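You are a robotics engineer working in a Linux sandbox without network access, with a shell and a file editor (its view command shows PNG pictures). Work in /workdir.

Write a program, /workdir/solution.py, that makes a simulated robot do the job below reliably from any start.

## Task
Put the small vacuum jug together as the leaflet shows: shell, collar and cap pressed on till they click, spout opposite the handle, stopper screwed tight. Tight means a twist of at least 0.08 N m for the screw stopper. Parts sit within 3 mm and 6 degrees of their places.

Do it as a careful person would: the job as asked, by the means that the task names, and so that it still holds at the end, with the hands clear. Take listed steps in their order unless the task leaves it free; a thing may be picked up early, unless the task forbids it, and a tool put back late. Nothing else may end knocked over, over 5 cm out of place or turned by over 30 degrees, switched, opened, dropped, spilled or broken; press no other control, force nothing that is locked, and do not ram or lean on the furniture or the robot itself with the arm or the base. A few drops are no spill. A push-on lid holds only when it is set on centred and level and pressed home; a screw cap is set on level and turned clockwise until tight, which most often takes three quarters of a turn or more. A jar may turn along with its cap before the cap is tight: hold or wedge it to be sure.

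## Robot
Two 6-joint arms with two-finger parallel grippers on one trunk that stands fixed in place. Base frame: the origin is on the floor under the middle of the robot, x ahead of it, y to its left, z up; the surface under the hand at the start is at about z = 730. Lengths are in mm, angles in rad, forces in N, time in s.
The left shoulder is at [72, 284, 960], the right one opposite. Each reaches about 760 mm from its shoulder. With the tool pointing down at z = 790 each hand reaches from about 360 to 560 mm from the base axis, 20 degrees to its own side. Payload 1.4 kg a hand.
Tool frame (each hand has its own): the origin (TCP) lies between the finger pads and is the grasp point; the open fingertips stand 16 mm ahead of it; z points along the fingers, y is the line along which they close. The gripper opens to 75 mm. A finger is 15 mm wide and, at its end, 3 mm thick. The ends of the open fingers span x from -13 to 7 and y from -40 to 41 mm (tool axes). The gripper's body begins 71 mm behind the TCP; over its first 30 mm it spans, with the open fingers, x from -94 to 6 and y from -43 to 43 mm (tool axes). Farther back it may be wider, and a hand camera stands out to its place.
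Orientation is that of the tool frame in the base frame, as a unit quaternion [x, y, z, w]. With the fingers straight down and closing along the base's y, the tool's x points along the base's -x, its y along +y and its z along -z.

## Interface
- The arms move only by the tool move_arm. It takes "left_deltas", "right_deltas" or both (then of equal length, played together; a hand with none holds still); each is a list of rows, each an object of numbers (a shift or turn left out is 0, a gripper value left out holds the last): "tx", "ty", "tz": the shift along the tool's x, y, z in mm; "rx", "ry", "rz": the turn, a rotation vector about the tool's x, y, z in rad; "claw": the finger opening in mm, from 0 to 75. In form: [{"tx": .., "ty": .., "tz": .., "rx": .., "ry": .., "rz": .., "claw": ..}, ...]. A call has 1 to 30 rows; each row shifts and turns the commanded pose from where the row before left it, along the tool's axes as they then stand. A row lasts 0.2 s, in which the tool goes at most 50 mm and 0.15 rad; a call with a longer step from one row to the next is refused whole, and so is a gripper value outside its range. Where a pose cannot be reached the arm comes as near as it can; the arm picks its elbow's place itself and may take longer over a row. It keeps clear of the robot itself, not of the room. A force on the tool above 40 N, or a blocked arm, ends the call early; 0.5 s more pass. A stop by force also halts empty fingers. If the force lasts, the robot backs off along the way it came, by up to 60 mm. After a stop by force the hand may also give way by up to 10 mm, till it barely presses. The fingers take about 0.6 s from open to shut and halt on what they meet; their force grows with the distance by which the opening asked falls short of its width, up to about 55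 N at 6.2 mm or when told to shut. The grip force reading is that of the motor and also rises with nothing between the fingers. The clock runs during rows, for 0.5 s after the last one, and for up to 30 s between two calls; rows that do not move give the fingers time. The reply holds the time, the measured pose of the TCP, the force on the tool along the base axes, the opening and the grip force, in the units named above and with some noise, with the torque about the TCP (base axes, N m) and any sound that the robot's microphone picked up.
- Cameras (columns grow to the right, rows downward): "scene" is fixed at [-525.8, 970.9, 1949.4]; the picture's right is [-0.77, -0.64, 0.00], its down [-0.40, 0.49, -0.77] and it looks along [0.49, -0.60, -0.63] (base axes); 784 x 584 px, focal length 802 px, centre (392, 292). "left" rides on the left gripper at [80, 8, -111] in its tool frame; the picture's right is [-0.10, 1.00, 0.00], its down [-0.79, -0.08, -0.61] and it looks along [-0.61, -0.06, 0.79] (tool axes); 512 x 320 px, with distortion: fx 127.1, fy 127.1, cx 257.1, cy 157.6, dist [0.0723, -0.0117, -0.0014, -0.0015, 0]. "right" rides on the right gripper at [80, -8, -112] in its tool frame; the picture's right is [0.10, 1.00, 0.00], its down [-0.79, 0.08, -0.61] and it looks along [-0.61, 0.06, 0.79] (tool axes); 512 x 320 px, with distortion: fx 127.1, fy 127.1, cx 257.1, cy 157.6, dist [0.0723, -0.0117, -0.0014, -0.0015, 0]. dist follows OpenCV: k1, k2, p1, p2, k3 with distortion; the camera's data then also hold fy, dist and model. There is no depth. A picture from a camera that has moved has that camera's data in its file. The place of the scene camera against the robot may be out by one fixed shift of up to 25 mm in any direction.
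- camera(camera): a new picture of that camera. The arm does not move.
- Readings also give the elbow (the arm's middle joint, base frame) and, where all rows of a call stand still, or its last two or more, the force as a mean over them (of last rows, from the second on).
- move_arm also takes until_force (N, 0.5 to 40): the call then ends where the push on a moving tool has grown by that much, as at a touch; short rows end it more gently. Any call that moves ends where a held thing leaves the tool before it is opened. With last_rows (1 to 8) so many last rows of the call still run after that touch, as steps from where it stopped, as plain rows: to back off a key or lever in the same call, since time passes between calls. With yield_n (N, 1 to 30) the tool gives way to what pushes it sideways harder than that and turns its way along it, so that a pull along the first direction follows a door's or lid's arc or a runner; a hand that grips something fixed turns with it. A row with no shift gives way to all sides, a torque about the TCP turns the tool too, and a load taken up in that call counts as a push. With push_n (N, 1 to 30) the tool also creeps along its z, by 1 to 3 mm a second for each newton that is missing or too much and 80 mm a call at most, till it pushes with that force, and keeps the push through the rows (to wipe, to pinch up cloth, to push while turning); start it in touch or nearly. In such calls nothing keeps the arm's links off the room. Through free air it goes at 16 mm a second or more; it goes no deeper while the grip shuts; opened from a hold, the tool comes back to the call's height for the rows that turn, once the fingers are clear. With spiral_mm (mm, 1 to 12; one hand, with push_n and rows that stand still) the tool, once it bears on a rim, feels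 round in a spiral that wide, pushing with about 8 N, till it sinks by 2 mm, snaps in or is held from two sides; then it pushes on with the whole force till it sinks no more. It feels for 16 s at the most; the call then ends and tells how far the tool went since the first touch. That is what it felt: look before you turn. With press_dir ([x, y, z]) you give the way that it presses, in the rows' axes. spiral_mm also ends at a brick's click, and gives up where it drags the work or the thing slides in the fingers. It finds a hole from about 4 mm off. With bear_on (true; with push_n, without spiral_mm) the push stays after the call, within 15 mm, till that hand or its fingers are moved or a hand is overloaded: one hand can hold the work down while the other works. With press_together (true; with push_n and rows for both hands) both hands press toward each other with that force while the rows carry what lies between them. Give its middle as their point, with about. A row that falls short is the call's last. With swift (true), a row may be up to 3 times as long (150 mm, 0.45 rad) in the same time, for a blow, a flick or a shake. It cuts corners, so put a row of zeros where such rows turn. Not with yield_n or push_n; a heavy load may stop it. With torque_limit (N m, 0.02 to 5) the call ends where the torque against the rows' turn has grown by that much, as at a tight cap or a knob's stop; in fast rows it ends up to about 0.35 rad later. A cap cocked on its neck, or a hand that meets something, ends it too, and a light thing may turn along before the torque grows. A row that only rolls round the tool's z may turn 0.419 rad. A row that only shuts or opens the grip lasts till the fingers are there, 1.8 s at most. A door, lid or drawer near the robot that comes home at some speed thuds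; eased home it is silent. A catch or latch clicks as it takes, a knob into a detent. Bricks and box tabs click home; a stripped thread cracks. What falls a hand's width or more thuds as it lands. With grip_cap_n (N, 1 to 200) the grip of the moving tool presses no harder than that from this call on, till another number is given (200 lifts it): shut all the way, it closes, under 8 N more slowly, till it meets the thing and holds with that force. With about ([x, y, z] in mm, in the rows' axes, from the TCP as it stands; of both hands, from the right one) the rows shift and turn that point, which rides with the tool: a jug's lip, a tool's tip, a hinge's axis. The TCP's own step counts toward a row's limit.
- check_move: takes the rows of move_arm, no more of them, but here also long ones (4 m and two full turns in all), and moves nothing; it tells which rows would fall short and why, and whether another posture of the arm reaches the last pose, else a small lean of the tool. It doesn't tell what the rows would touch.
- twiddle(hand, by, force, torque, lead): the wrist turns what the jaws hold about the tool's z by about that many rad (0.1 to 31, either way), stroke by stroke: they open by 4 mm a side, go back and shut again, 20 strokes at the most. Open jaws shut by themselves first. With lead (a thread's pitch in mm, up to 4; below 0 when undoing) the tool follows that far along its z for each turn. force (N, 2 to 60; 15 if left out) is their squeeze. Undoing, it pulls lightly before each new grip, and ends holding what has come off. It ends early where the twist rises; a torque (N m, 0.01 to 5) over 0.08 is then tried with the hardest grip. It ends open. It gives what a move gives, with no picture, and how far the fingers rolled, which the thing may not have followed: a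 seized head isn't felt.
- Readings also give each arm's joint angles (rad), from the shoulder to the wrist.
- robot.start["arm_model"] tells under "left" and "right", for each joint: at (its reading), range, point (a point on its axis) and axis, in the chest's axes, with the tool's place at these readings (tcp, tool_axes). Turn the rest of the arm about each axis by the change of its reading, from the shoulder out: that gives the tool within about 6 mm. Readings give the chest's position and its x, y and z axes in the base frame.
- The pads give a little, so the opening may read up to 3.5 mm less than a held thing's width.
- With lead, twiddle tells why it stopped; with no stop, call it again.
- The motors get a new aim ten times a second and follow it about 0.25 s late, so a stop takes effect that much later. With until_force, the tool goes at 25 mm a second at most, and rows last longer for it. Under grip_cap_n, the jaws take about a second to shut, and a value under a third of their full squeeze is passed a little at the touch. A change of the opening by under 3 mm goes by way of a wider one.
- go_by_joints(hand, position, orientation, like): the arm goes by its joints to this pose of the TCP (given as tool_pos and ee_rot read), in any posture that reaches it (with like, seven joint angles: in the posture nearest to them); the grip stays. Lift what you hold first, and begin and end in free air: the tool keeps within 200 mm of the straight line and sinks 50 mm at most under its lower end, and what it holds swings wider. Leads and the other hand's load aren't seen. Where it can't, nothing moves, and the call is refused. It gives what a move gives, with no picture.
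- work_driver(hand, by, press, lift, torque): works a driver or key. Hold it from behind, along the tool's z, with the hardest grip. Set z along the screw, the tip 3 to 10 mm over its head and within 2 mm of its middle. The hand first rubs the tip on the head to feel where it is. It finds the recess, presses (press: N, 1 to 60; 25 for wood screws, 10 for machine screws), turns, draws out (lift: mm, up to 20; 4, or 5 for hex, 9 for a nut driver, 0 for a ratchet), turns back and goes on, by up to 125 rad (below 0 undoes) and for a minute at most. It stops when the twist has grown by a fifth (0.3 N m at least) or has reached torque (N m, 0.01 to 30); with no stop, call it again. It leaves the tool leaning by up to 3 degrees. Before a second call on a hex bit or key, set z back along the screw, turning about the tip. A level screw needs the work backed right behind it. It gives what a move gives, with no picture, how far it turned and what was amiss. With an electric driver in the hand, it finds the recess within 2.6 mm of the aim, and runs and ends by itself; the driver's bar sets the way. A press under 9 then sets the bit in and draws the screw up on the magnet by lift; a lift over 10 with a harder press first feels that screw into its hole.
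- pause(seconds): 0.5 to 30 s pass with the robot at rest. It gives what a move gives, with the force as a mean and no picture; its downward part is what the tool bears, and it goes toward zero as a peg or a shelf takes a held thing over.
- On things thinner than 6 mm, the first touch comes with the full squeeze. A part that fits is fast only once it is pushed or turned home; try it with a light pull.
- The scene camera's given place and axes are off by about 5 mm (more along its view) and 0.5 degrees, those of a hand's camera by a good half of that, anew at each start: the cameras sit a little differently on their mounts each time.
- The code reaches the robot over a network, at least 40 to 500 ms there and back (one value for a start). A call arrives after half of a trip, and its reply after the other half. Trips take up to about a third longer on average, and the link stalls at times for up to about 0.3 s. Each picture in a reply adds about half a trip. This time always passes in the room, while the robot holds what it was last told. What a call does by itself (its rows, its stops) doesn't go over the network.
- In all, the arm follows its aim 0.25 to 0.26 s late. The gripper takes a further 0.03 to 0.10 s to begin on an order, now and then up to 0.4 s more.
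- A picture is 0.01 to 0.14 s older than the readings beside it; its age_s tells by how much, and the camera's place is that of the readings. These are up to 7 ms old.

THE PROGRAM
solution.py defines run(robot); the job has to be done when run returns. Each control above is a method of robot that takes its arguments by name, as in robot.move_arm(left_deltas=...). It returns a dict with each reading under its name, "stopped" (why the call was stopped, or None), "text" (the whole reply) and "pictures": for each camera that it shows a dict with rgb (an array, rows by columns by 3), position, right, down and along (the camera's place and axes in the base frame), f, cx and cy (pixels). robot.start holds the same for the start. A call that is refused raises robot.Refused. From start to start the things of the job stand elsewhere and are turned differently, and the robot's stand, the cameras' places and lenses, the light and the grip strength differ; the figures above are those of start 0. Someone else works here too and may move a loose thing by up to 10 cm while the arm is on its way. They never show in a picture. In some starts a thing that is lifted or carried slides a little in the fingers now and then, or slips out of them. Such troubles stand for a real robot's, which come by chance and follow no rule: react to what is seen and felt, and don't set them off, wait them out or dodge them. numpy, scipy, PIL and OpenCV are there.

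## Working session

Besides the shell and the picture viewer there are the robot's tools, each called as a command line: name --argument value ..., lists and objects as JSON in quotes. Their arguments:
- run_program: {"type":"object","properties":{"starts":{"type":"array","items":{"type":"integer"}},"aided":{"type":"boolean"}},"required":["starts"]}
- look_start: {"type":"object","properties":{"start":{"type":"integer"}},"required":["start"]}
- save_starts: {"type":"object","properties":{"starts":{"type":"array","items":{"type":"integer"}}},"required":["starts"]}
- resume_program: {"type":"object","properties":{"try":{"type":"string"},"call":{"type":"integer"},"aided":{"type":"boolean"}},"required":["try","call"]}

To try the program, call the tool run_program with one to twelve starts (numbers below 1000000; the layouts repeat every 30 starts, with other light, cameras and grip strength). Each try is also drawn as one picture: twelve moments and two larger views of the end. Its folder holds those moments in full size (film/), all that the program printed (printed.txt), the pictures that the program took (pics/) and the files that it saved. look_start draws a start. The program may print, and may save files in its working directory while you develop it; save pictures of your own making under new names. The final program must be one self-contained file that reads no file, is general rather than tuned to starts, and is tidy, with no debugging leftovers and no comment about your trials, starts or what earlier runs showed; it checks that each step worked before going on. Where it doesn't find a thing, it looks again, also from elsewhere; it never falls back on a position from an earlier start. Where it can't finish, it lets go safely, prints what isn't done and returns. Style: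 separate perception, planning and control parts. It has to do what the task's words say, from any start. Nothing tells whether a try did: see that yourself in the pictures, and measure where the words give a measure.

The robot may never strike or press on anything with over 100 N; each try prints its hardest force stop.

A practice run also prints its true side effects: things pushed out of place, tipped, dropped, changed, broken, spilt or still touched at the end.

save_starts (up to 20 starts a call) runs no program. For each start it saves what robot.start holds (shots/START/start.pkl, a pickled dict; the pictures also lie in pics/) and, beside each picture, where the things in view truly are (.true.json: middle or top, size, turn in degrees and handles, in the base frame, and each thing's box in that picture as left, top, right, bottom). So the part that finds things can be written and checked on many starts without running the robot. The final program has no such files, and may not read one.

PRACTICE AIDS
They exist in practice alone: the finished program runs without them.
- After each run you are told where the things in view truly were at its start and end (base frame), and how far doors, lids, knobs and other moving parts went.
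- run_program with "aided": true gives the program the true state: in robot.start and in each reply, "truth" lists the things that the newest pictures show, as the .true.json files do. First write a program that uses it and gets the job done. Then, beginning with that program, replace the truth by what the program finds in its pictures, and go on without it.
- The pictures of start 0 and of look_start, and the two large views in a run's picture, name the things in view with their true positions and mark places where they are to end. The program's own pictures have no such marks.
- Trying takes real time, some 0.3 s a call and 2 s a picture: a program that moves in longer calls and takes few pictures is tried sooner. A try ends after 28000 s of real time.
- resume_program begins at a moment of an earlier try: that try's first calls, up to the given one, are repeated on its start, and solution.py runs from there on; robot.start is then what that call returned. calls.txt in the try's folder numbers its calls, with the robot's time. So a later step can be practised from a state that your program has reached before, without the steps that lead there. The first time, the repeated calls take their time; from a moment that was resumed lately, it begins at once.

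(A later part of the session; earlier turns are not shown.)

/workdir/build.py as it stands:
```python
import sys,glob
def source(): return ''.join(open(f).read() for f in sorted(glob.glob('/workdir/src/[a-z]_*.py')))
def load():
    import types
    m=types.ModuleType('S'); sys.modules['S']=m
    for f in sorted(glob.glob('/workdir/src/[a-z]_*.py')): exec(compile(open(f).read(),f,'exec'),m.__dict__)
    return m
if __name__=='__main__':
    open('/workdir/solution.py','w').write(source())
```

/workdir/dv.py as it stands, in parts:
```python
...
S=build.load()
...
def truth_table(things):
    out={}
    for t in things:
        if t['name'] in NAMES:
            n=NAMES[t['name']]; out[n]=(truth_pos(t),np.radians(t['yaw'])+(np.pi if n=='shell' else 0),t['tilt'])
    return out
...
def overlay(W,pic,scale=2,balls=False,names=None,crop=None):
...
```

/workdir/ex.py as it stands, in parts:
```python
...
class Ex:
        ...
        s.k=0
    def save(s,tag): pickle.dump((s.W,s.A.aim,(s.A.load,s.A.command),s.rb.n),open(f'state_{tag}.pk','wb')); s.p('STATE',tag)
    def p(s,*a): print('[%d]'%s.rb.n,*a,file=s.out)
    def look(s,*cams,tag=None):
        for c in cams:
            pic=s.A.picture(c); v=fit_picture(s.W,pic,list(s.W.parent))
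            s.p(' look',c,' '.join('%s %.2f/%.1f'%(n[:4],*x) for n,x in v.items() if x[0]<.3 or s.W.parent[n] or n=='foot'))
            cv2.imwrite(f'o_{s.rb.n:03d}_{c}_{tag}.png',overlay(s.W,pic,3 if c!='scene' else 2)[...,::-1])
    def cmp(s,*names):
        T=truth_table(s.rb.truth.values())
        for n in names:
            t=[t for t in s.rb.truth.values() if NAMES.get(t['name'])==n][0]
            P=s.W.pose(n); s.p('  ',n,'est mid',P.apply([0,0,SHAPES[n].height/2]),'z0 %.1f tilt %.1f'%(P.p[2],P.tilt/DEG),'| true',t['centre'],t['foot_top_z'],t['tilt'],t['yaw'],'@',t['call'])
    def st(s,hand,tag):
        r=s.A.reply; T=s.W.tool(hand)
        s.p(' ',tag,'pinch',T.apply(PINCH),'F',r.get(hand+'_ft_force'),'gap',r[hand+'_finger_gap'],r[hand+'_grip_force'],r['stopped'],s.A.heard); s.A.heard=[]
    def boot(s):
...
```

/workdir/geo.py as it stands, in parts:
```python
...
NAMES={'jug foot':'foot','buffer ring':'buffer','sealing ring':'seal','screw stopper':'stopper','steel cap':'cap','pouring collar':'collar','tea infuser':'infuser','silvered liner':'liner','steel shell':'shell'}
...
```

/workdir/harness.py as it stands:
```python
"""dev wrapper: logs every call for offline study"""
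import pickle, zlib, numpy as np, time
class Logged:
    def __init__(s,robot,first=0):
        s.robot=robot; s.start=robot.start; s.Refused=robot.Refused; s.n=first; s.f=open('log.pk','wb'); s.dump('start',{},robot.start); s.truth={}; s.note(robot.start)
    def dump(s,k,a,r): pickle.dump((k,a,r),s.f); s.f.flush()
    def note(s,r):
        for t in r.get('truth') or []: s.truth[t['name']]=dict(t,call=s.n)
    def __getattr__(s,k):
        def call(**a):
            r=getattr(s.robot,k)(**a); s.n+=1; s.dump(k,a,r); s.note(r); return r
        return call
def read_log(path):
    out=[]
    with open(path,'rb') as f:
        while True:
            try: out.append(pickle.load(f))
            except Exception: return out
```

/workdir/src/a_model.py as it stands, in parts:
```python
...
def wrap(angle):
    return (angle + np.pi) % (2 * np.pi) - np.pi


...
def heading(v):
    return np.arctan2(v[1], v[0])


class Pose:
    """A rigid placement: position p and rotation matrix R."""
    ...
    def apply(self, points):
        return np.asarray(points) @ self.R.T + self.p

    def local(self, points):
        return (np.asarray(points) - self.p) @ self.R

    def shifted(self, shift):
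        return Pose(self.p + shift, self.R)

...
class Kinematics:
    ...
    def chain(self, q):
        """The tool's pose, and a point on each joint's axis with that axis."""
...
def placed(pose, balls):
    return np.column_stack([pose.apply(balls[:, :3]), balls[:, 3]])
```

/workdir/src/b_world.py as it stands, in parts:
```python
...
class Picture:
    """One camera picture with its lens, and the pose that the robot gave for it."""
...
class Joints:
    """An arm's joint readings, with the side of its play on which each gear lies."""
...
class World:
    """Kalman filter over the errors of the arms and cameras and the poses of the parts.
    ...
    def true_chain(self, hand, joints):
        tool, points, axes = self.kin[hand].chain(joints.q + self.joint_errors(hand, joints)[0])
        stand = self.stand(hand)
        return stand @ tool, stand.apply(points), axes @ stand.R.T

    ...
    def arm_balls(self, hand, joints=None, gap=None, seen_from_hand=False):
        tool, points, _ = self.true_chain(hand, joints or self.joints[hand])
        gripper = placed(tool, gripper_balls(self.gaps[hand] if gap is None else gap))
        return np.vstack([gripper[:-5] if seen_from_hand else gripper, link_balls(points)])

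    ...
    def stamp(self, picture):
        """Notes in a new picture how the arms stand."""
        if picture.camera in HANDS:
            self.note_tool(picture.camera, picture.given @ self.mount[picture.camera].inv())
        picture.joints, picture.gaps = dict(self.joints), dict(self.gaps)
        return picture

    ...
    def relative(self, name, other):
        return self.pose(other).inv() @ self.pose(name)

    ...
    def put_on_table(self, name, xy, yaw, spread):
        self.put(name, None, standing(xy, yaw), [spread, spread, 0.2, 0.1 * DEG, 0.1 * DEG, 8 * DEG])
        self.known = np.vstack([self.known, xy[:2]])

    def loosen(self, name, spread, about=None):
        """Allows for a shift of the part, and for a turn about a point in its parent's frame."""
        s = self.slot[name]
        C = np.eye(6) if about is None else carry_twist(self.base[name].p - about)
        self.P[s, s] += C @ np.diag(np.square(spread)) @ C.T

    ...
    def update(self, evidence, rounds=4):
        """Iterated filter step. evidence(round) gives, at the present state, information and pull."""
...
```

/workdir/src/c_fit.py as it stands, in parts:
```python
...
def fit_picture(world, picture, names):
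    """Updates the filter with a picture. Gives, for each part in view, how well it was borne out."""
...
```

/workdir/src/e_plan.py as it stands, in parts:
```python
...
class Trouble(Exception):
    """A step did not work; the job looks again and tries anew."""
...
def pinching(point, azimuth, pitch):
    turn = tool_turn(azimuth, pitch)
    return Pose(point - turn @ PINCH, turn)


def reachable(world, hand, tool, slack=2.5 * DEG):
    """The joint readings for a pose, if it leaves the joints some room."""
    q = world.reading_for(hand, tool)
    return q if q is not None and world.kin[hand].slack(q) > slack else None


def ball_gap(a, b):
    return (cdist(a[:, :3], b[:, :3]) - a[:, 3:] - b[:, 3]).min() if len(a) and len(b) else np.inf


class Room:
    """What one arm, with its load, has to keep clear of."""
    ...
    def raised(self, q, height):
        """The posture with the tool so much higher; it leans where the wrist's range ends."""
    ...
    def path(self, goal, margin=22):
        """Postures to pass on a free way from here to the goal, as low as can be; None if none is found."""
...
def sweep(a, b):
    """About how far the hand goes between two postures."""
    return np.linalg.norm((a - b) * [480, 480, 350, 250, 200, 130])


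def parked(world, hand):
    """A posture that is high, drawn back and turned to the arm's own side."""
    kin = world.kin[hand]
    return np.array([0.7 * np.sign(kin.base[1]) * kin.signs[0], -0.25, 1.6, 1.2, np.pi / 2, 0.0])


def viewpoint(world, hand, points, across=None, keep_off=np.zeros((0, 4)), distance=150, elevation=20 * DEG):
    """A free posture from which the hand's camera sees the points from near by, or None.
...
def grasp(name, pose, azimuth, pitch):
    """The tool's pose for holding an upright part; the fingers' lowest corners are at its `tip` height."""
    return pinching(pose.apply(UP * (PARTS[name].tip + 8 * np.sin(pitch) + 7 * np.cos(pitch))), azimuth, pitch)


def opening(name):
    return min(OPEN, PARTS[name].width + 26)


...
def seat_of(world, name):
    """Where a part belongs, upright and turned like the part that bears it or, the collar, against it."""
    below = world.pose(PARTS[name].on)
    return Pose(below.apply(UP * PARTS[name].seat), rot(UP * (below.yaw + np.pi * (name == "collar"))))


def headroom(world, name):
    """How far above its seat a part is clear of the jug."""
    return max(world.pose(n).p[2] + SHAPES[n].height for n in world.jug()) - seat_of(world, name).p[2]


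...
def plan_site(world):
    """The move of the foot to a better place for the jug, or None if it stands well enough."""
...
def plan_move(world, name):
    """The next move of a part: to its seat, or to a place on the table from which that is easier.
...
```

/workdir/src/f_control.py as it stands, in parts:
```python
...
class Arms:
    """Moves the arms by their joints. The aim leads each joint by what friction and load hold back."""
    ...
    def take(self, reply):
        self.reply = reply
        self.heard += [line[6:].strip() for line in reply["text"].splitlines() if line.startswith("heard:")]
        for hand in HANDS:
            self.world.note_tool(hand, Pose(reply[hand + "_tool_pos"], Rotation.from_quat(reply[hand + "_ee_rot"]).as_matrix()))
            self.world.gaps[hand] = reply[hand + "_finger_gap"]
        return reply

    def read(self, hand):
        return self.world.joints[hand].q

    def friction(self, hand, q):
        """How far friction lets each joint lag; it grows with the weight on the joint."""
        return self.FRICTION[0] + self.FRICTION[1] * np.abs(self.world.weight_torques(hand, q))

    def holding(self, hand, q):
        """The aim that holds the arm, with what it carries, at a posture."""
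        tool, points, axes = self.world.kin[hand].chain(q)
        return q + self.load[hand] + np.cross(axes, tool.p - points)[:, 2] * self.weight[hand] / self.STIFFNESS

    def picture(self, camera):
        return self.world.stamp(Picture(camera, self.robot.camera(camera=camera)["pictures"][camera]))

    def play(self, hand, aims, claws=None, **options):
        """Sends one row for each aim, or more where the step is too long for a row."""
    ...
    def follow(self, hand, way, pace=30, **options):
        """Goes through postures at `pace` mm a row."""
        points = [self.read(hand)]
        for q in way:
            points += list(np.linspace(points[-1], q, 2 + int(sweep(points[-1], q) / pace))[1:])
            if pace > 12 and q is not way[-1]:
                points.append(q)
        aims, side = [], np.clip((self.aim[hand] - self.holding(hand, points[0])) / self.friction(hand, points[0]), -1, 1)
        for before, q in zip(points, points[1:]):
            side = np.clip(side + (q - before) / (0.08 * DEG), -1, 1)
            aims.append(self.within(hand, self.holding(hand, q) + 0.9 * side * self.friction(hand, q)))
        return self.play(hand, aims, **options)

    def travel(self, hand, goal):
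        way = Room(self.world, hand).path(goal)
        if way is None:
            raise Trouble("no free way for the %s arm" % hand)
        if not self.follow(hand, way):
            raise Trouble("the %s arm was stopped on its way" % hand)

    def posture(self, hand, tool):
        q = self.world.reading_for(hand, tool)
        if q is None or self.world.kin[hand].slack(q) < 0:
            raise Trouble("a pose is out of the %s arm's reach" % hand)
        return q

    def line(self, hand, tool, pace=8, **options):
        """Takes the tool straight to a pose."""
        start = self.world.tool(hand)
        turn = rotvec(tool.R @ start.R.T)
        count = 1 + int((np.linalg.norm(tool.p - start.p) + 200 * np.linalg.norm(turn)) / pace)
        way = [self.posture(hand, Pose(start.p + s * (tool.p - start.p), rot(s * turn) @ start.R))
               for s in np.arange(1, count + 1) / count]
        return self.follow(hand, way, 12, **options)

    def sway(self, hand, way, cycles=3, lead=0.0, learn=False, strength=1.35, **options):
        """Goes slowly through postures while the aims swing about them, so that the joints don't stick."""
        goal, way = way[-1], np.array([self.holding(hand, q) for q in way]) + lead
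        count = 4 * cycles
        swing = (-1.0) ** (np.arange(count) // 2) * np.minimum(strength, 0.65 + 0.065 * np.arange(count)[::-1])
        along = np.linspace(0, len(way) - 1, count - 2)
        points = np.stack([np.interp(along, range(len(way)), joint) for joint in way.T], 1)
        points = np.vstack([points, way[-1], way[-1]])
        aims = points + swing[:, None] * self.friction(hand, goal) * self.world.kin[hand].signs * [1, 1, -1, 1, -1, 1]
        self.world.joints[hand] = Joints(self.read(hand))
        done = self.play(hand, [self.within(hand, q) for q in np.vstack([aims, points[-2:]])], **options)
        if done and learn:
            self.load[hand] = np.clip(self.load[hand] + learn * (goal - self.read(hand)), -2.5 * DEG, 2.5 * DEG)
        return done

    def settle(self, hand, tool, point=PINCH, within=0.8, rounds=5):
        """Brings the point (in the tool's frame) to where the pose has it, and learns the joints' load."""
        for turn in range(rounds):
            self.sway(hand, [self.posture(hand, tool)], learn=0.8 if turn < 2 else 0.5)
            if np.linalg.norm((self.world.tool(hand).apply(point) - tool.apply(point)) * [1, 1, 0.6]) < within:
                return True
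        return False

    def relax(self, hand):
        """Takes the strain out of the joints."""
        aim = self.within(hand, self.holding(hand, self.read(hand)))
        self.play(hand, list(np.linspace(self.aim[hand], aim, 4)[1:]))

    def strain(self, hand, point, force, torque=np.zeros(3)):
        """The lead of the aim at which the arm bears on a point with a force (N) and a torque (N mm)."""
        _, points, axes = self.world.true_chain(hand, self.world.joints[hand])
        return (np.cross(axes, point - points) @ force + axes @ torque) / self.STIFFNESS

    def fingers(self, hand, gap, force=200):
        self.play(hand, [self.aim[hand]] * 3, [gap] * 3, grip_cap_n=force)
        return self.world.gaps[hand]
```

```bash
cd /workdir; python - <<'E'
s=open('src/f_control.py').read()
s=s.replace('''        aims = points + swing[:, None] * self.friction(hand, goal) * self.world.kin[hand].signs * [1, 1, -1, 1, -1, 1]
''','''        friction = self.friction(hand, goal)
        points += 0.3 * friction * np.clip(course / (1.5 * DEG), -1, 1)
        aims = points + swing[:, None] * friction * self.world.kin[hand].signs * [1, 1, -1, 1, -1, 1]
''')
s=s.replace("        goal, way = way[-1], np.array(","        goal, course = way[-1], way[-1] - way[max(len(way) - 3, 0)]\n        way = np.array(")
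s=s.replace('''    def relax(self''','''    def dipped(self, hand, q, depth):
        """The posture with the shoulder alone turned so that the tool is lower by `depth`."""
        tool, points, axes = self.world.kin[hand].chain(q)
        return q - np.eye(6)[1] * depth / np.cross(axes[1], tool.p - points[1])[2]

    def dip(self, hand, depth):
        """Lowers the tool by the shoulder alone. The other joints stay stuck, so its course is exact."""
        goal = self.dipped(hand, self.read(hand), depth)
        lead = np.sign(goal - self.read(hand)) * self.friction(hand, goal)
        aims = np.tile(self.aim[hand], (5, 1))
        aims[:, 1] = np.linspace(self.holding(hand, self.read(hand)) + lead / 2, self.holding(hand, goal) + lead, 4)[[0, 1, 2, 3, 3], 1]
        return self.play(hand, list(aims))

    def glide(self, hand, tool, strength=1.0, **options):
        """Takes the tool straight to a pose, swaying."""
        way = self.straight(hand, tool, 10)
        return self.sway(hand, [self.read(hand)] + way, 2 + len(way) // 2, strength=strength, **options)

    def relax(self''')
s=s.replace('''    def line(self, hand, tool, pace=8, **options):
        """Takes the tool straight to a pose."""
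''','''    def straight(self, hand, tool, pace):
        """Postures every `pace` mm on the straight way to a pose."""
''')
s=s.replace('''        way = [self.posture(hand, Pose(start.p + s * (tool.p - start.p), rot(s * turn) @ start.R))
               for s in np.arange(1, count + 1) / count]
        return self.follow(hand, way, 12, **options)
''','''        return [self.posture(hand, Pose(start.p + s * (tool.p - start.p), rot(s * turn) @ start.R))
                for s in np.arange(1, count + 1) / count]

    def line(self, hand, tool, pace=8):
        return self.follow(hand, self.straight(hand, tool, pace), 12)
''')
s=s.replace('''    def fingers(self, hand, gap, force=200):''','''    def fingers(self, hand, gap, force=30):''')
s=s.replace("        return self.play(hand, aims, **options)\n\n    def travel","        return self.play(hand, aims + aims[-1:], **options)\n\n    def travel")
open('src/f_control.py','w').write(s)
E
cat > src/g_job.py <<'E'


# ======================================================================================
# Job
# ======================================================================================

SEEN = 0.3
SEARCH = [(0, 0), (0, 0)] + [r * np.array([np.cos(2.4 * k), np.sin(2.4 * k)]) for k, r in enumerate(np.linspace(0.7, 2.4, 10))]


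class Job:
    """The leaflet's steps."""

    def __init__(self, robot):
        self.world = World(robot.start)
        self.arms = Arms(robot, self.world)
        self.pictures = []

    # ---- looking

    def look(self, *cameras):
        """Takes pictures into the filter. Gives, for each part in view, how well they bear it out."""
        support = {}
        for camera in cameras:
            self.pictures = self.pictures[-7:] + [self.arms.picture(camera)]
            for name, (value, _) in fit_picture(self.world, self.pictures[-1], list(self.world.parent)).items():
                support[name] = max(value, support.get(name, 0))
        return support

    def confirm(self, name, *cameras):
        if self.look(*cameras).get(name, 0) < SEEN:
            raise Trouble("the %s is not where it should be" % name)

    def check_hold(self, name, hand, *cameras, slide=1.0):
        """Measures anew how the part lies in the fingers."""
        self.feel_hold(name, hand)
        self.world.loosen(name, slide * np.array([1, 0.1, 1, 0.3 * DEG, 1.2 * DEG, 0.3 * DEG]), PINCH)
        self.confirm(name, hand, *cameras)

    def feel_hold(self, name, hand):
        if abs(self.world.gaps[hand] - PARTS[name].width + 1) > 3.5:
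            raise Trouble("the fingers do not hold the %s" % name)

    def watch(self, hand, points, busy):
        """Brings a hand's camera to where it sees the points well, clear of the other arm's postures `busy`."""
        world, other = self.world, OTHER[hand]
        keep_off = np.vstack([world.arm_balls(other, Joints(q), OPEN) for q in busy])
        across = (world.tool(other, Joints(busy[-1])) @ world.mount[other]).p - points.mean(0)
        q = viewpoint(world, hand, points, across, keep_off, 125 + 0.55 * np.ptp(points[:, 2]))
        if q is not None:
            self.arms.travel(hand, q)

    # ---- moving

    def go(self, hand, goal, then=()):
        """Travels to a posture; the other arm first makes room for it and for the postures `then`."""
        world, other = self.world, OTHER[hand]
        load = Room(world, hand).load
        mine = np.vstack([np.vstack([world.arm_balls(hand, Joints(q), OPEN), placed(world.tool(hand, Joints(q)), load)])
                          for q in [*np.linspace(self.arms.read(hand), goal, 5)[1:], *then]])
        if ball_gap(mine, world.arm_balls(other)) < 35:
            self.park(other)
        self.arms.travel(hand, goal)

    def park(self, hand):
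        if sweep(self.arms.read(hand), parked(self.world, hand)) > 30:
            self.arms.travel(hand, parked(self.world, hand))

    def holding_at(self, name, hand, pose):
        """The tool's pose that gives the held part this pose."""
        return pose @ self.world.relative(hand, name)

    # ---- handling

    def take(self, name, move):
        world, arms, hand = self.world, self.arms, move.hand

        def at(lift=0.0):
            return grasp(name, world.pose(name), move.azimuth, move.pitch).shifted(UP * lift)

        q = arms.posture(hand, at())
        arms.fingers(hand, opening(name))
        self.go(hand, Room(world, hand).raised(q, SHAPES[name].height - PARTS[name].tip + 30), [q])
        self.confirm(name, hand)
        arms.line(hand, at(9))
        arms.settle(hand, at(6), rounds=1)
        self.confirm(name, hand)
        arms.settle(hand, at(), within=1.2)
        arms.fingers(hand, 0)
        self.feel_hold(name, hand)
        tool, pose = world.tool(hand), world.pose(name)
        aside = tool.local(pose.apply(UP * PARTS[name].tip))[1] * tool.R[:, 1]
        world.put(name, hand, pose.shifted(-aside), [0.3, 0.6, 0.3, 0.2 * DEG, 0.2 * DEG, 0.2 * DEG])
        world.loosen(name, [1.2, 0, 1.2, 0.7 * DEG, 1.2 * DEG, 0.7 * DEG], PINCH)
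        arms.weight[hand] = PARTS[name].weight
        arms.follow(hand, [Room(world, hand).raised(arms.read(hand), 28)], 6)
        self.check_hold(name, hand)

    def let_go(self, name, hand, parent):
        world, arms = self.world, self.arms
        arms.weight[hand] = 0
        arms.relax(hand)
        pose = world.pose(name)
        arms.fingers(hand, opening(name))
        world.put(name, parent, pose, [1.5, 1.5, 2, 2 * DEG, 2 * DEG, 3 * DEG])
        room, q = Room(world, hand), arms.read(hand)
        arms.follow(hand, [room.raised(q, h) for h in np.linspace(0, SHAPES[name].height - PARTS[name].tip + 28, 5)[1:]], 7)

    def put_down(self, name, hand, goal):
        """Stands the held part on the table."""
        arms = self.arms
        q = arms.posture(hand, self.holding_at(name, hand, goal))
        self.go(hand, Room(self.world, hand).raised(q, 28), [q])
        self.check_hold(name, hand, slide=3)
        arms.settle(hand, self.holding_at(name, hand, goal.shifted(UP * 12)), within=2.5)
        for _ in range(3):
            arms.glide(hand, self.holding_at(name, hand, goal.shifted(-2 * UP)))
            if self.world.pose(name).p[2] < TABLE + 1:
                break
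        self.let_go(name, hand, None)
        self.world.put_on_table(name, self.world.pose(name).p, self.world.pose(name).yaw, 2)
        self.confirm(name, hand)

    # ---- setting a part on the jug

    def over_seat(self, name, turn, height):
        seat = seat_of(self.world, name)
        return Pose(seat.p + UP * height, seat.R if name == "collar" else turn)

    def height(self, name):
        return self.world.pose(name).p[2] - seat_of(self.world, name).p[2]

    def past(self, name, gate):
        """From the gate to the part's point that has to pass it."""
        own, other, level = gate
        return self.world.pose(name).apply(UP * own) - self.world.pose(other).apply(UP * level)

    def bring(self, name, hand, turn):
        """Holds the part over the jug, with the other hand's camera looking on."""
        world, arms = self.world, self.arms
        clear = headroom(world, name) + 14
        high, low = (arms.posture(hand, self.holding_at(name, hand, self.over_seat(name, turn, h))) for h in (clear, 0))
        self.go(hand, high, [low])
        self.feel_hold(name, hand)
        seat = seat_of(world, name).p
        ends = [seat + UP * z for z in (0, min(clear, 30) + SHAPES[name].height)]
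        self.watch(OTHER[hand], np.vstack([end + 28 * np.vstack([np.eye(3)[:2], -np.eye(3)[:2]]) for end in ends]), [high, low])
        self.check_hold(name, hand, OTHER[hand], slide=3)
        if self.past(name, PARTS[name].gates[0])[2] > 20:
            arms.settle(hand, self.holding_at(name, hand, self.over_seat(name, turn, clear - 4)), world.relative(name, hand).p, 1.5)

    def tap(self, name, hand, turn, gate, offset, free, look):
        """Aims the part at a gate from a little above, and dips it in."""
        world, arms = self.world, self.arms
        own, other, level = gate

        def start():
            goal = self.over_seat(name, turn, 0)
            goal.p = world.pose(other).apply(UP * level) + np.append(offset, -own)
            return arms.dipped(hand, arms.posture(hand, self.holding_at(name, hand, goal)), -7)

        def miss():
            _, points, axes = world.true_chain(hand, world.joints[hand])
            course = np.cross(axes[1], world.pose(name).apply(UP * own) - points[1])
            away = self.past(name, gate)
            return np.linalg.norm((away - course * away[2] / course[2])[:2] - offset) + max(0, abs(away[2] - 7) - 4)

        if self.past(name, gate)[2] > 12:
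            arms.glide(hand, world.tool(hand, Joints(start())))
        elif self.past(name, gate)[2] < 3:
            arms.dip(hand, self.past(name, gate)[2] - 6)
        if look:
            arms.sway(hand, [start()], learn=0.6 * free)
            self.check_hold(name, hand, OTHER[hand])
        for turn_no in range(8):
            if miss() < (0.4 if free else 0.8) + 0.06 * turn_no:
                break
            arms.sway(hand, [start()], learn=0.45 if free else 0.2)
        for _ in range(2):
            arms.dip(hand, self.past(name, gate)[2] + 6)
            if self.past(name, gate)[2] < -3:
                break

    def thread(self, name, hand, turn):
        """Takes the part through its gates."""
        gates = PARTS[name].gates
        misses = dict.fromkeys(gates, 0)
        while ahead := [gate for gate in gates if self.past(name, gate)[2] > -3]:
            gate = ahead[0]
            if misses[gate] == len(SEARCH):
                raise Trouble("the %s does not go on the %s" % (name, gate[1]))
            if misses[gate]:
                self.jostle(gate[1])
            self.tap(name, hand, turn, gate, np.array(SEARCH[misses[gate]]), gate is gates[0], gate is gates[0] or misses[gate])
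            self.feel_hold(name, hand)
            misses[gate] += 1

    def jostle(self, name):
        """Allows for what a touch may have done to the jug."""
        self.world.loosen("foot", [0.7, 0.7, 0, 0, 0, 0.5 * DEG])
        if name == "liner":
            self.world.loosen(name, [0.2, 0.2, 0, 0.3 * DEG, 0.3 * DEG, 0])

    def sink(self, name, hand, turn):
        """Lowers the part till it rests."""
        while (height := self.height(name)) > 1:
            self.arms.glide(hand, self.holding_at(name, hand, self.over_seat(name, turn, max(height - 16, -2))))
            if height - self.height(name) < 1.5:
                break

    def press(self, name, hand, forces):
        """Bears on the part with growing force, till it clicks."""
        arms, q = self.arms, self.arms.read(hand)
        per_newton = arms.strain(hand, self.world.pose(name).p, -UP)
        for before, force in zip((0,) + forces, forces):
            if arms.heard:
                break
            arms.sway(hand, [q + per_newton * before, q + per_newton * force], 2, strength=1.1)

    def set_on(self, name, hand, turn):
        part = PARTS[name]
        self.bring(name, hand, turn)
        self.arms.heard.clear()
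        self.thread(name, hand, turn)
        self.sink(name, hand, turn)
        if part.clicks:
            self.press(name, hand, (4, 8, 12, 16, 21, 26))
            if not self.arms.heard:
                raise Trouble("the %s did not click" % name)
        elif self.height(name) > 1.5:
            self.press(name, hand, (3,))
        self.let_go(name, hand, part.on)
        self.jostle(None)
        self.check_seat(name, hand, OTHER[hand])

    def check_seat(self, name, *cameras):
        """Makes sure that the part sits in its place, and from then on takes it to be there."""
        world, part = self.world, PARTS[name]
        self.confirm(name, *cameras)
        pose, seat = world.pose(name), seat_of(world, name)
        if np.linalg.norm(pose.p - seat.p) > 3.5 or pose.tilt > 4 * DEG:
            raise Trouble("the %s does not sit in its place" % name)
        world.put(name, part.on, Pose(np.append((pose.p + seat.p)[:2] / 2, seat.p[2]), rot(UP * pose.yaw)),
                  [0.7, 0.7, 0.3, 0.4 * DEG, 0.4 * DEG, 2 * DEG])

    def fit(self, name):
        for _ in range(3):
            move, last = plan_move(self.world, name)
            self.take(name, move)
            if last:
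                return self.set_on(name, move.hand, move.goal.R)
            self.put_down(name, move.hand, move.goal)
        raise Trouble("the %s cannot be brought to the jug" % name)

    def place_foot(self):
        move = plan_site(self.world)
        if move is not None:
            self.take("foot", move)
            self.put_down("foot", move.hand, move.goal)
E
cat > dj.py <<'E'
"""dev harness round Job: logging, truth boot, saved states"""
from dv import *
from S import *
import harness, pickle, sys, traceback, os, time
def fmt(v): return '['+' '.join('%.1f'%x for x in v)+']'
class Dev(Job):
    def __init__(s,robot,state=None):
        s.out=open('out.txt','w',buffering=1); s.t0=time.time()
        if state is None: s.rb=harness.Logged(robot); Job.__init__(s,s.rb)
        else:
            d,arms,n=pickle.load(open(state,'rb')); s.rb=harness.Logged(robot,n); s.__dict__.update(d); s.arms=Arms(s.rb,s.world); s.arms.__dict__.update(arms)
        A=s.arms; take=A.take
        def logged(reply):
            n=len(A.heard); r=take(reply); s.line(r,A.heard[n:]); return r
        A.take=logged; play=A.play
        def played(hand,*a,**k): s.hand=hand; return play(hand,*a,**k)
        A.play=played; s.hand='left'
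        fp=S.__dict__.setdefault('_fit',S.fit_picture)
        def fitted(W,pic,names):
            v=fp(W,pic,names)
            if W is s.world:
                s.p('  look',pic.camera,' '.join('%s %.2f/%.1f'%(n[:4],*x) for n,x in v.items() if x[0]<.3 or W.parent.get(n) or n in('foot',getattr(s,'name',''))),s.held(),s.truth_of(getattr(s,'name','')))
                cv2.imwrite(f'o_{s.rb.n:03d}_{pic.camera}.jpg',overlay(W,pic,3 if pic.camera!='scene' else 2)[...,::-1])
            return v
        S.fit_picture=fitted
    def p(s,*a): print('[%d]'%s.rb.n,*a,file=s.out)
    def truth_of(s,name):
        t=[t for t in s.rb.truth.values() if NAMES.get(t['name'])==name and t['call']==s.rb.n]
        if not t or name not in s.world.parent: return ''
        t=t[0]; P=s.world.pose(name); c=P.apply([{'shell':22,'collar':8.5}.get(name,0),0,SHAPES[name].height/2])
        return '| true %s z%s tilt %d err %s'%(fmt(t['centre']),fmt(t['foot_top_z']),t['tilt'],fmt(c-t['centre']))
    def held(s):
        W=s.world; o=''
        for n,p in W.parent.items():
            if p in HANDS or n==getattr(s,'name','') and p:
                P=W.pose(n)
                if PARTS[n].on in W.parent and np.linalg.norm((P.p-seat_of(W,n).p)[:2])<25: o+=' off%s lean%s'%(fmt(P.p-seat_of(W,n).p),fmt(P.R[:2,2]/DEG))
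                if p in HANDS and sys._getframe(1).f_code.co_name=='fitted': r=W.relative(n,p).inv(); o+=' pinch%s'%fmt(r.apply(PINCH))
        return o
    def line(s,r,heard):
        f=sys._getframe(2); names=[]
        while f:
            if '/src/' in f.f_code.co_filename and f.f_code.co_name not in('play','run','fit','set_on','follow'): names.append(f.f_code.co_name)
            f=f.f_back
        h=s.hand; s.p('/'.join(names[:3][::-1]),h[0],s.held() or fmt(s.world.tool(h).apply(PINCH)),'F',fmt(r[h+'_ft_force']),'gap',r[h+'_finger_gap'],'STOP '+r['stopped'] if r['stopped'] else '','HEARD %s'%heard if heard else '')
    def save(s,tag):
        d={k:v for k,v in s.__dict__.items() if k not in('out','rb','arms','t0')}
        pickle.dump((d,{k:v for k,v in s.arms.__dict__.items() if k not in('robot','world','take','play')},s.rb.n),open(f'state_{tag}.pk','wb')); s.p('STATE',tag,'t=%d'%(time.time()-s.t0))
    def take(s,name,move):
        s.name=name; s.p('MOVE',name,move.hand,'pitch %d az %d'%(move.pitch/DEG,wrap(move.azimuth)/DEG),fmt(s.world.pose(name).p),'->',fmt(move.goal.p)); Job.take(s,name,move)
    def fit(s,name):
        s.save('pre_'+name); Job.fit(s,name); s.p('DONE',name)
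    def boot(s):
        W,A=s.world,s.arms
        def fill():
            for n,(p,y,t) in truth_table(s.rb.truth.values()).items():
                if n not in W.parent: W.put_on_table(n,p[:2],y,3)
        fill()
        for c in ('scene','left','right'): S.fit_picture(W,W.stamp(Picture(c,s.rb.start['pictures'][c])),list(W.parent))
        mid=np.mean([W.pose(n).p for n in W.parent],0)
        for h in HANDS: s.park(h)
        s.look('scene'); fill()
        for h in HANDS:
            b=W.kin[h].base; az=heading(mid-b)
            for r,da,dz,pt,z in ((330,0,-.8,15,980),(400,-.3,.8,25,980),(300,.3,0,0,950)):
                a=az+da; q=reachable(W,h,pinching(np.r_[b[:2]+r*np.array([np.cos(a),np.sin(a)]),z],a+dz,pt*DEG))
                if q is None: continue
                A.travel(h,q); s.look(h); fill()
            s.park(h)
def guarded(robot,f,state=None):
    j=Dev(robot,state)
    try: f(j)
    except Trouble as e: j.p('TROUBLE',e); j.save('trouble')
    except Exception: j.p('CRASH',traceback.format_exc())
E
cat > solution.py <<'E'
import sys; sys.path.insert(0,'/workdir')
from dj import *
def go(j):
    j.boot(); j.place_foot()
    for n in ('buffer','liner','shell','seal','collar','infuser'): j.fit(n)
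    j.save('pre_stopper')
def run(robot): guarded(robot,go)
E
python -c "import dj"
```

```text
(no output)
```

run_program --starts '[27,3,15]' --aided true

```text
start 27: the program ran to its end; ended at 127 s after 46 calls; force stops 0; side effects: none; picture: runs/022_start27/film.png
truly, at the start (base frame, mm): jug foot middle [325.0, 32.0, 741.0], turned 15.0 degrees; buffer ring middle [335.0, 171.0, 738.0], turned -8.0 degrees; silvered liner middle [391.0, 277.0, 805.0], turned -17.0 degrees; sealing ring middle [335.0, -180.0, 735.0], turned 74.0 degrees; tea infuser middle [536.0, -153.0, 770.0], turned 15.0 degrees; steel shell middle [321.0, 440.0, 804.0], turned 123.0 degrees; pouring collar middle [485.0, 31.0, 750.0], turned -70.0 degrees; screw stopper middle [470.0, 147.0, 743.0], turned 59.0 degrees; steel cap middle [248.0, -330.0, 737.0], turned 24.0 degrees
truly, at the end (base frame, mm): jug foot middle [325.0, 32.0, 741.0], turned 15.0 degrees; buffer ring middle [323.0, 33.0, 752.0], turned 1.0 degrees; silvered liner middle [391.0, 277.0, 805.0], turned -17.0 degrees; sealing ring middle [335.0, -180.0, 735.0], turned 74.0 degrees; tea infuser middle [536.0, -153.0, 770.0], turned 15.0 degrees; steel shell middle [321.0, 440.0, 804.0], turned 123.0 degrees; pouring collar middle [485.0, 31.0, 750.0], turned -70.0 degrees; screw stopper middle [470.0, 147.0, 743.0], turned 59.0 degrees; steel cap middle [248.0, -330.0, 737.0], turned 24.0 degrees; leaflet middle [714.0, 15.0, 863.0], turned -98.0 degrees

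start 3: the program ran to its end; ended at 424 s after 158 calls; force stops 0; side effects: vj collar is still touched; picture: runs/022_start3/film.png
truly, at the start (base frame, mm): jug foot middle [440.0, 105.0, 741.0], turned 59.0 degrees; buffer ring middle [304.0, 213.0, 738.0], turned -79.0 degrees; silvered liner middle [513.0, 251.0, 805.0], turned -35.0 degrees; sealing ring middle [421.0, -81.0, 735.0], turned 125.0 degrees; tea infuser middle [550.0, -41.0, 770.0], turned 144.0 degrees; steel shell middle [303.0, 406.0, 804.0], turned 157.0 degrees; pouring collar middle [291.0, 5.0, 750.0], turned -178.0 degrees; screw stopper middle [406.0, -210.0, 743.0], turned 5.0 degrees; steel cap middle [539.0, -351.0, 737.0], turned -178.0 degrees
truly, at the end (base frame, mm): jug foot middle [440.0, 104.0, 741.0], turned 59.0 degrees; sealing ring middle [440.0, 105.0, 895.0], turned 136.0 degrees; tea infuser middle [550.0, -41.0, 770.0], turned 144.0 degrees; steel shell middle [457.0, 90.0, 816.0], turned 140.0 degrees; pouring collar middle [435.0, 111.0, 935.0], turned 141.0 degrees; screw stopper middle [406.0, -210.0, 743.0], turned 5.0 degrees; steel cap middle [539.0, -351.0, 737.0], turned -178.0 degrees; leaflet middle [718.0, 99.0, 863.0], turned -91.0 degrees

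start 15: the program ran to its end; ended at 660 s after 275 calls; force stops 0; side effects: none; picture: runs/022_start15/film.png
truly, at the start (base frame, mm): jug foot middle [450.0, 54.0, 741.0], turned 164.0 degrees; buffer ring middle [347.0, 182.0, 738.0], turned 100.0 degrees; silvered liner middle [493.0, -194.0, 805.0], turned -150.0 degrees; sealing ring middle [632.0, -313.0, 735.0], turned 31.0 degrees; tea infuser middle [365.0, -243.0, 770.0], turned 163.0 degrees; steel shell middle [495.0, 376.0, 804.0], turned -26.0 degrees; pouring collar middle [358.0, -157.0, 750.0], turned 75.0 degrees; screw stopper middle [395.0, -430.0, 743.0], turned -17.0 degrees; steel cap middle [363.0, -330.0, 737.0], turned 174.0 degrees
truly, at the end (base frame, mm): jug foot middle [346.0, -5.0, 741.0], turned 150.0 degrees; tea infuser middle [345.0, -5.0, 890.0], turned -165.0 degrees; steel shell middle [325.0, 1.0, 816.0], turned -15.0 degrees; pouring collar middle [354.0, -8.0, 897.0], turned -20.0 degrees; screw stopper middle [395.0, -430.0, 743.0], turned -17.0 degrees; steel cap middle [363.0, -330.0, 737.0], turned 174.0 degrees
```

```bash
cd /workdir; for d in runs/022*; do echo $d; grep -E 'MOVE|DONE|TROUBLE|CRASH|HEARD|STOP|STATE' $d/out.txt | cut -c1-150; tail -8 $d/out.txt | cut -c1-220; done
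```

```text
runs/022_start15
[17] MOVE foot left pitch 10 az -31 [449.9 54.7 730.0] -> [347.0 -5.0 730.0]
[37] STATE pre_buffer t=57
[37] MOVE buffer left pitch 10 az -20 [346.9 183.8 730.0] -> [345.8 -4.8 742.0]
[68] DONE buffer
[68] STATE pre_liner t=106
[68] MOVE liner right pitch 10 az 14 [492.7 -194.5 730.0] -> [345.7 -4.2 746.0]
[111] DONE liner
[111] STATE pre_shell t=184
[111] MOVE shell left pitch 20 az -39 [516.0 368.2 730.1] -> [346.0 -4.3 741.9]
[173] press/sway l  off[-1.1 -1.1 -0.8] lean[-0.0 0.3] F [-1.5 2.1 3.8] gap 50.0  HEARD ['snap']
[178] DONE shell
[178] STATE pre_seal t=313
[178] MOVE seal right pitch 27 az 0 [632.0 -314.1 730.0] -> [346.4 -3.5 890.0]
[206] DONE seal
[206] STATE pre_collar t=365
[206] MOVE collar right pitch 10 az 79 [354.8 -165.7 729.7] -> [346.6 -5.0 875.8]
[233] sink/glide/sway r  off[-1.0 0.0 0.3] lean[0.0 0.1] F [1.8 2.2 1.8] gap 58.3  HEARD ['snap']
[238] DONE collar
[238] STATE pre_infuser t=431
[238] MOVE infuser right pitch 10 az 12 [364.4 -243.5 730.4] -> [346.4 -4.6 850.7]
[275] DONE infuser
[275] STATE pre_stopper t=504
[270] sink/glide/sway r  off[-1.3 -0.7 0.5] lean[0.0 -0.2] F [1.0 0.2 0.2] gap 30.8  
[271] let_go/relax r  off[-1.4 -0.8 0.6] lean[-0.0 -0.2] F [-0.4 0.8 0.2] gap 30.8  
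[272] let_go/fingers r  off[-1.3 -0.8 0.7] lean[-0.0 -0.2] F [2.8 2.4 0.6] gap 57.6  
[273] let_go r  off[-1.4 -0.8 0.6] lean[-0.0 -0.2] F [-3.6 -4.7 -3.8] gap 57.6  
[274]   look right infu 0.97/0.4 shel 0.52/0.4 coll 0.72/0.8  off[-1.4 -1.1 -0.1] lean[0.0 -0.4] | true [345.0 -5.0 890.0] z[850.0 930.0] tilt 0 err [-0.6 -0.9 1.1]
[275]   look left foot 0.71/0.2 infu 0.85/0.4 shel 0.71/0.5 coll 0.79/0.8  off[-0.8 -0.7 -1.4] lean[0.1 -0.1] | true [345.0 -5.0 890.0] z[850.0 930.0] tilt 0 err [0.6 0.0 -0.1]
[275] DONE infuser
[275] STATE pre_stopper t=504
runs/022_start27
[18] STATE pre_buffer t=31
[18] MOVE buffer left pitch 0 az -53 [335.3 171.3 730.0] -> [324.8 31.4 742.0]
[46] TROUBLE the buffer does not sit in its place
[46] STATE trouble t=78
[41] press/sway l  off[-0.6 1.3 2.8] lean[0.4 -0.4] F [1.4 -1.7 2.9] gap 53.0  
[42] let_go/relax l  off[-0.9 1.8 3.3] lean[0.5 -0.6] F [3.0 -2.9 0.3] gap 53.0  
[43] let_go/fingers l  off[-1.3 2.0 3.2] lean[0.5 -0.6] F [0.5 0.2 -0.1] gap 74.9  
[44] let_go l  off[-0.9 1.8 3.3] lean[0.5 -0.6] F [-0.2 -0.1 -3.0] gap 74.9  
[45]   look left foot 0.75/0.9 buff 0.98/0.7  off[-2.2 1.9 1.3] lean[3.5 -1.5] | true [323.0 33.0 752.0] z[741.0 764.0] tilt 6 err [0.5 0.3 -0.6]
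[46]   look right foot 0.76/0.9 buff 0.79/0.6 infu 0.00/0.6  off[-2.5 2.0 1.2] lean[4.1 -1.8] | true [323.0 33.0 752.0] z[741.0 764.0] tilt 6 err [0.4 0.4 -0.8]
[46] TROUBLE the buffer does not sit in its place
[46] STATE trouble t=78
runs/022_start3
[18] STATE pre_buffer t=31
[18] MOVE buffer left pitch 10 az -19 [303.9 213.3 730.0] -> [440.3 104.6 741.9]
[51] DONE buffer
[51] STATE pre_liner t=95
[51] MOVE liner left pitch 10 az -5 [512.4 252.0 730.0] -> [439.9 105.4 746.0]
[80] DONE liner
[80] STATE pre_shell t=145
[80] MOVE shell left pitch 20 az 6 [282.2 416.1 730.1] -> [440.2 104.8 741.8]
[111] press/sway l  off[0.6 -0.7 -0.8] lean[-0.1 0.1] F [3.0 -1.3 5.5] gap 50.2  HEARD ['snap']
[116] DONE shell
[116] STATE pre_seal t=224
[116] MOVE seal left pitch 20 az -39 [420.9 -81.4 730.1] -> [439.9 104.6 889.6]
[146] DONE seal
[146] STATE pre_collar t=282
[146] MOVE collar left pitch 10 az -12 [299.2 4.7 729.9] -> [441.2 105.0 875.8]
[158] TROUBLE no free way for the right arm
[158] STATE trouble t=305
[153]   look left foot 0.96/0.1 infu 0.00/0.2 shel 0.73/0.3 coll 0.47/1.0  | true [291.0 5.0 750.0] z[730.0 771.0] tilt 0 err [-0.2 -0.6 0.5]
[154] take/settle/sway l [298.9 4.7 761.1] F [-0.6 0.5 -0.8] gap 74.6  
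[155] take/fingers l [299.1 4.7 761.2] F [-0.3 1.2 0.5] gap 58.0  
[156] take l [299.1 4.4 787.9] F [-0.6 -0.6 -3.3] gap 58.0  
[157]   look left foot 1.00/0.2 seal 0.76/0.4 infu 0.00/0.5 shel 0.82/0.3 coll 0.43/1.0  pinch[0.1 0.0 30.7] | true [291.0 5.0 777.0] z[757.0 798.0] tilt 0 err [-1.1 -0.4 0.6]
[158] bring/go/travel l  off[0.6 2.2 39.1] lean[0.1 0.0] F [6.7 -4.1 1.9] gap 58.0  
[158] TROUBLE no free way for the right arm
[158] STATE trouble t=305
```

```bash
cd /workdir; ls; wc -l src/*.py dj.py
```

```text
__pycache__
an1.py
an10.py
an2.py
an3.py
an4.py
an5.py
an6.py
an7.py
an8.py
an9.py
build.py
devlib.py
dj.py
dv.py
ex.py
geo.py
harness.py
pics
plot.py
runs
shots
solution.py
src
start0
t1.py
t10.py
t11.py
t12.py
t2.py
t3.py
t4.py
t5.py
t6.py
t7.py
t8.py
t9.py
v
  345 src/a_model.py
  225 src/b_world.py
  163 src/c_fit.py
  333 src/e_plan.py
  169 src/f_control.py
  259 src/g_job.py
   74 dj.py
 1568 total
```

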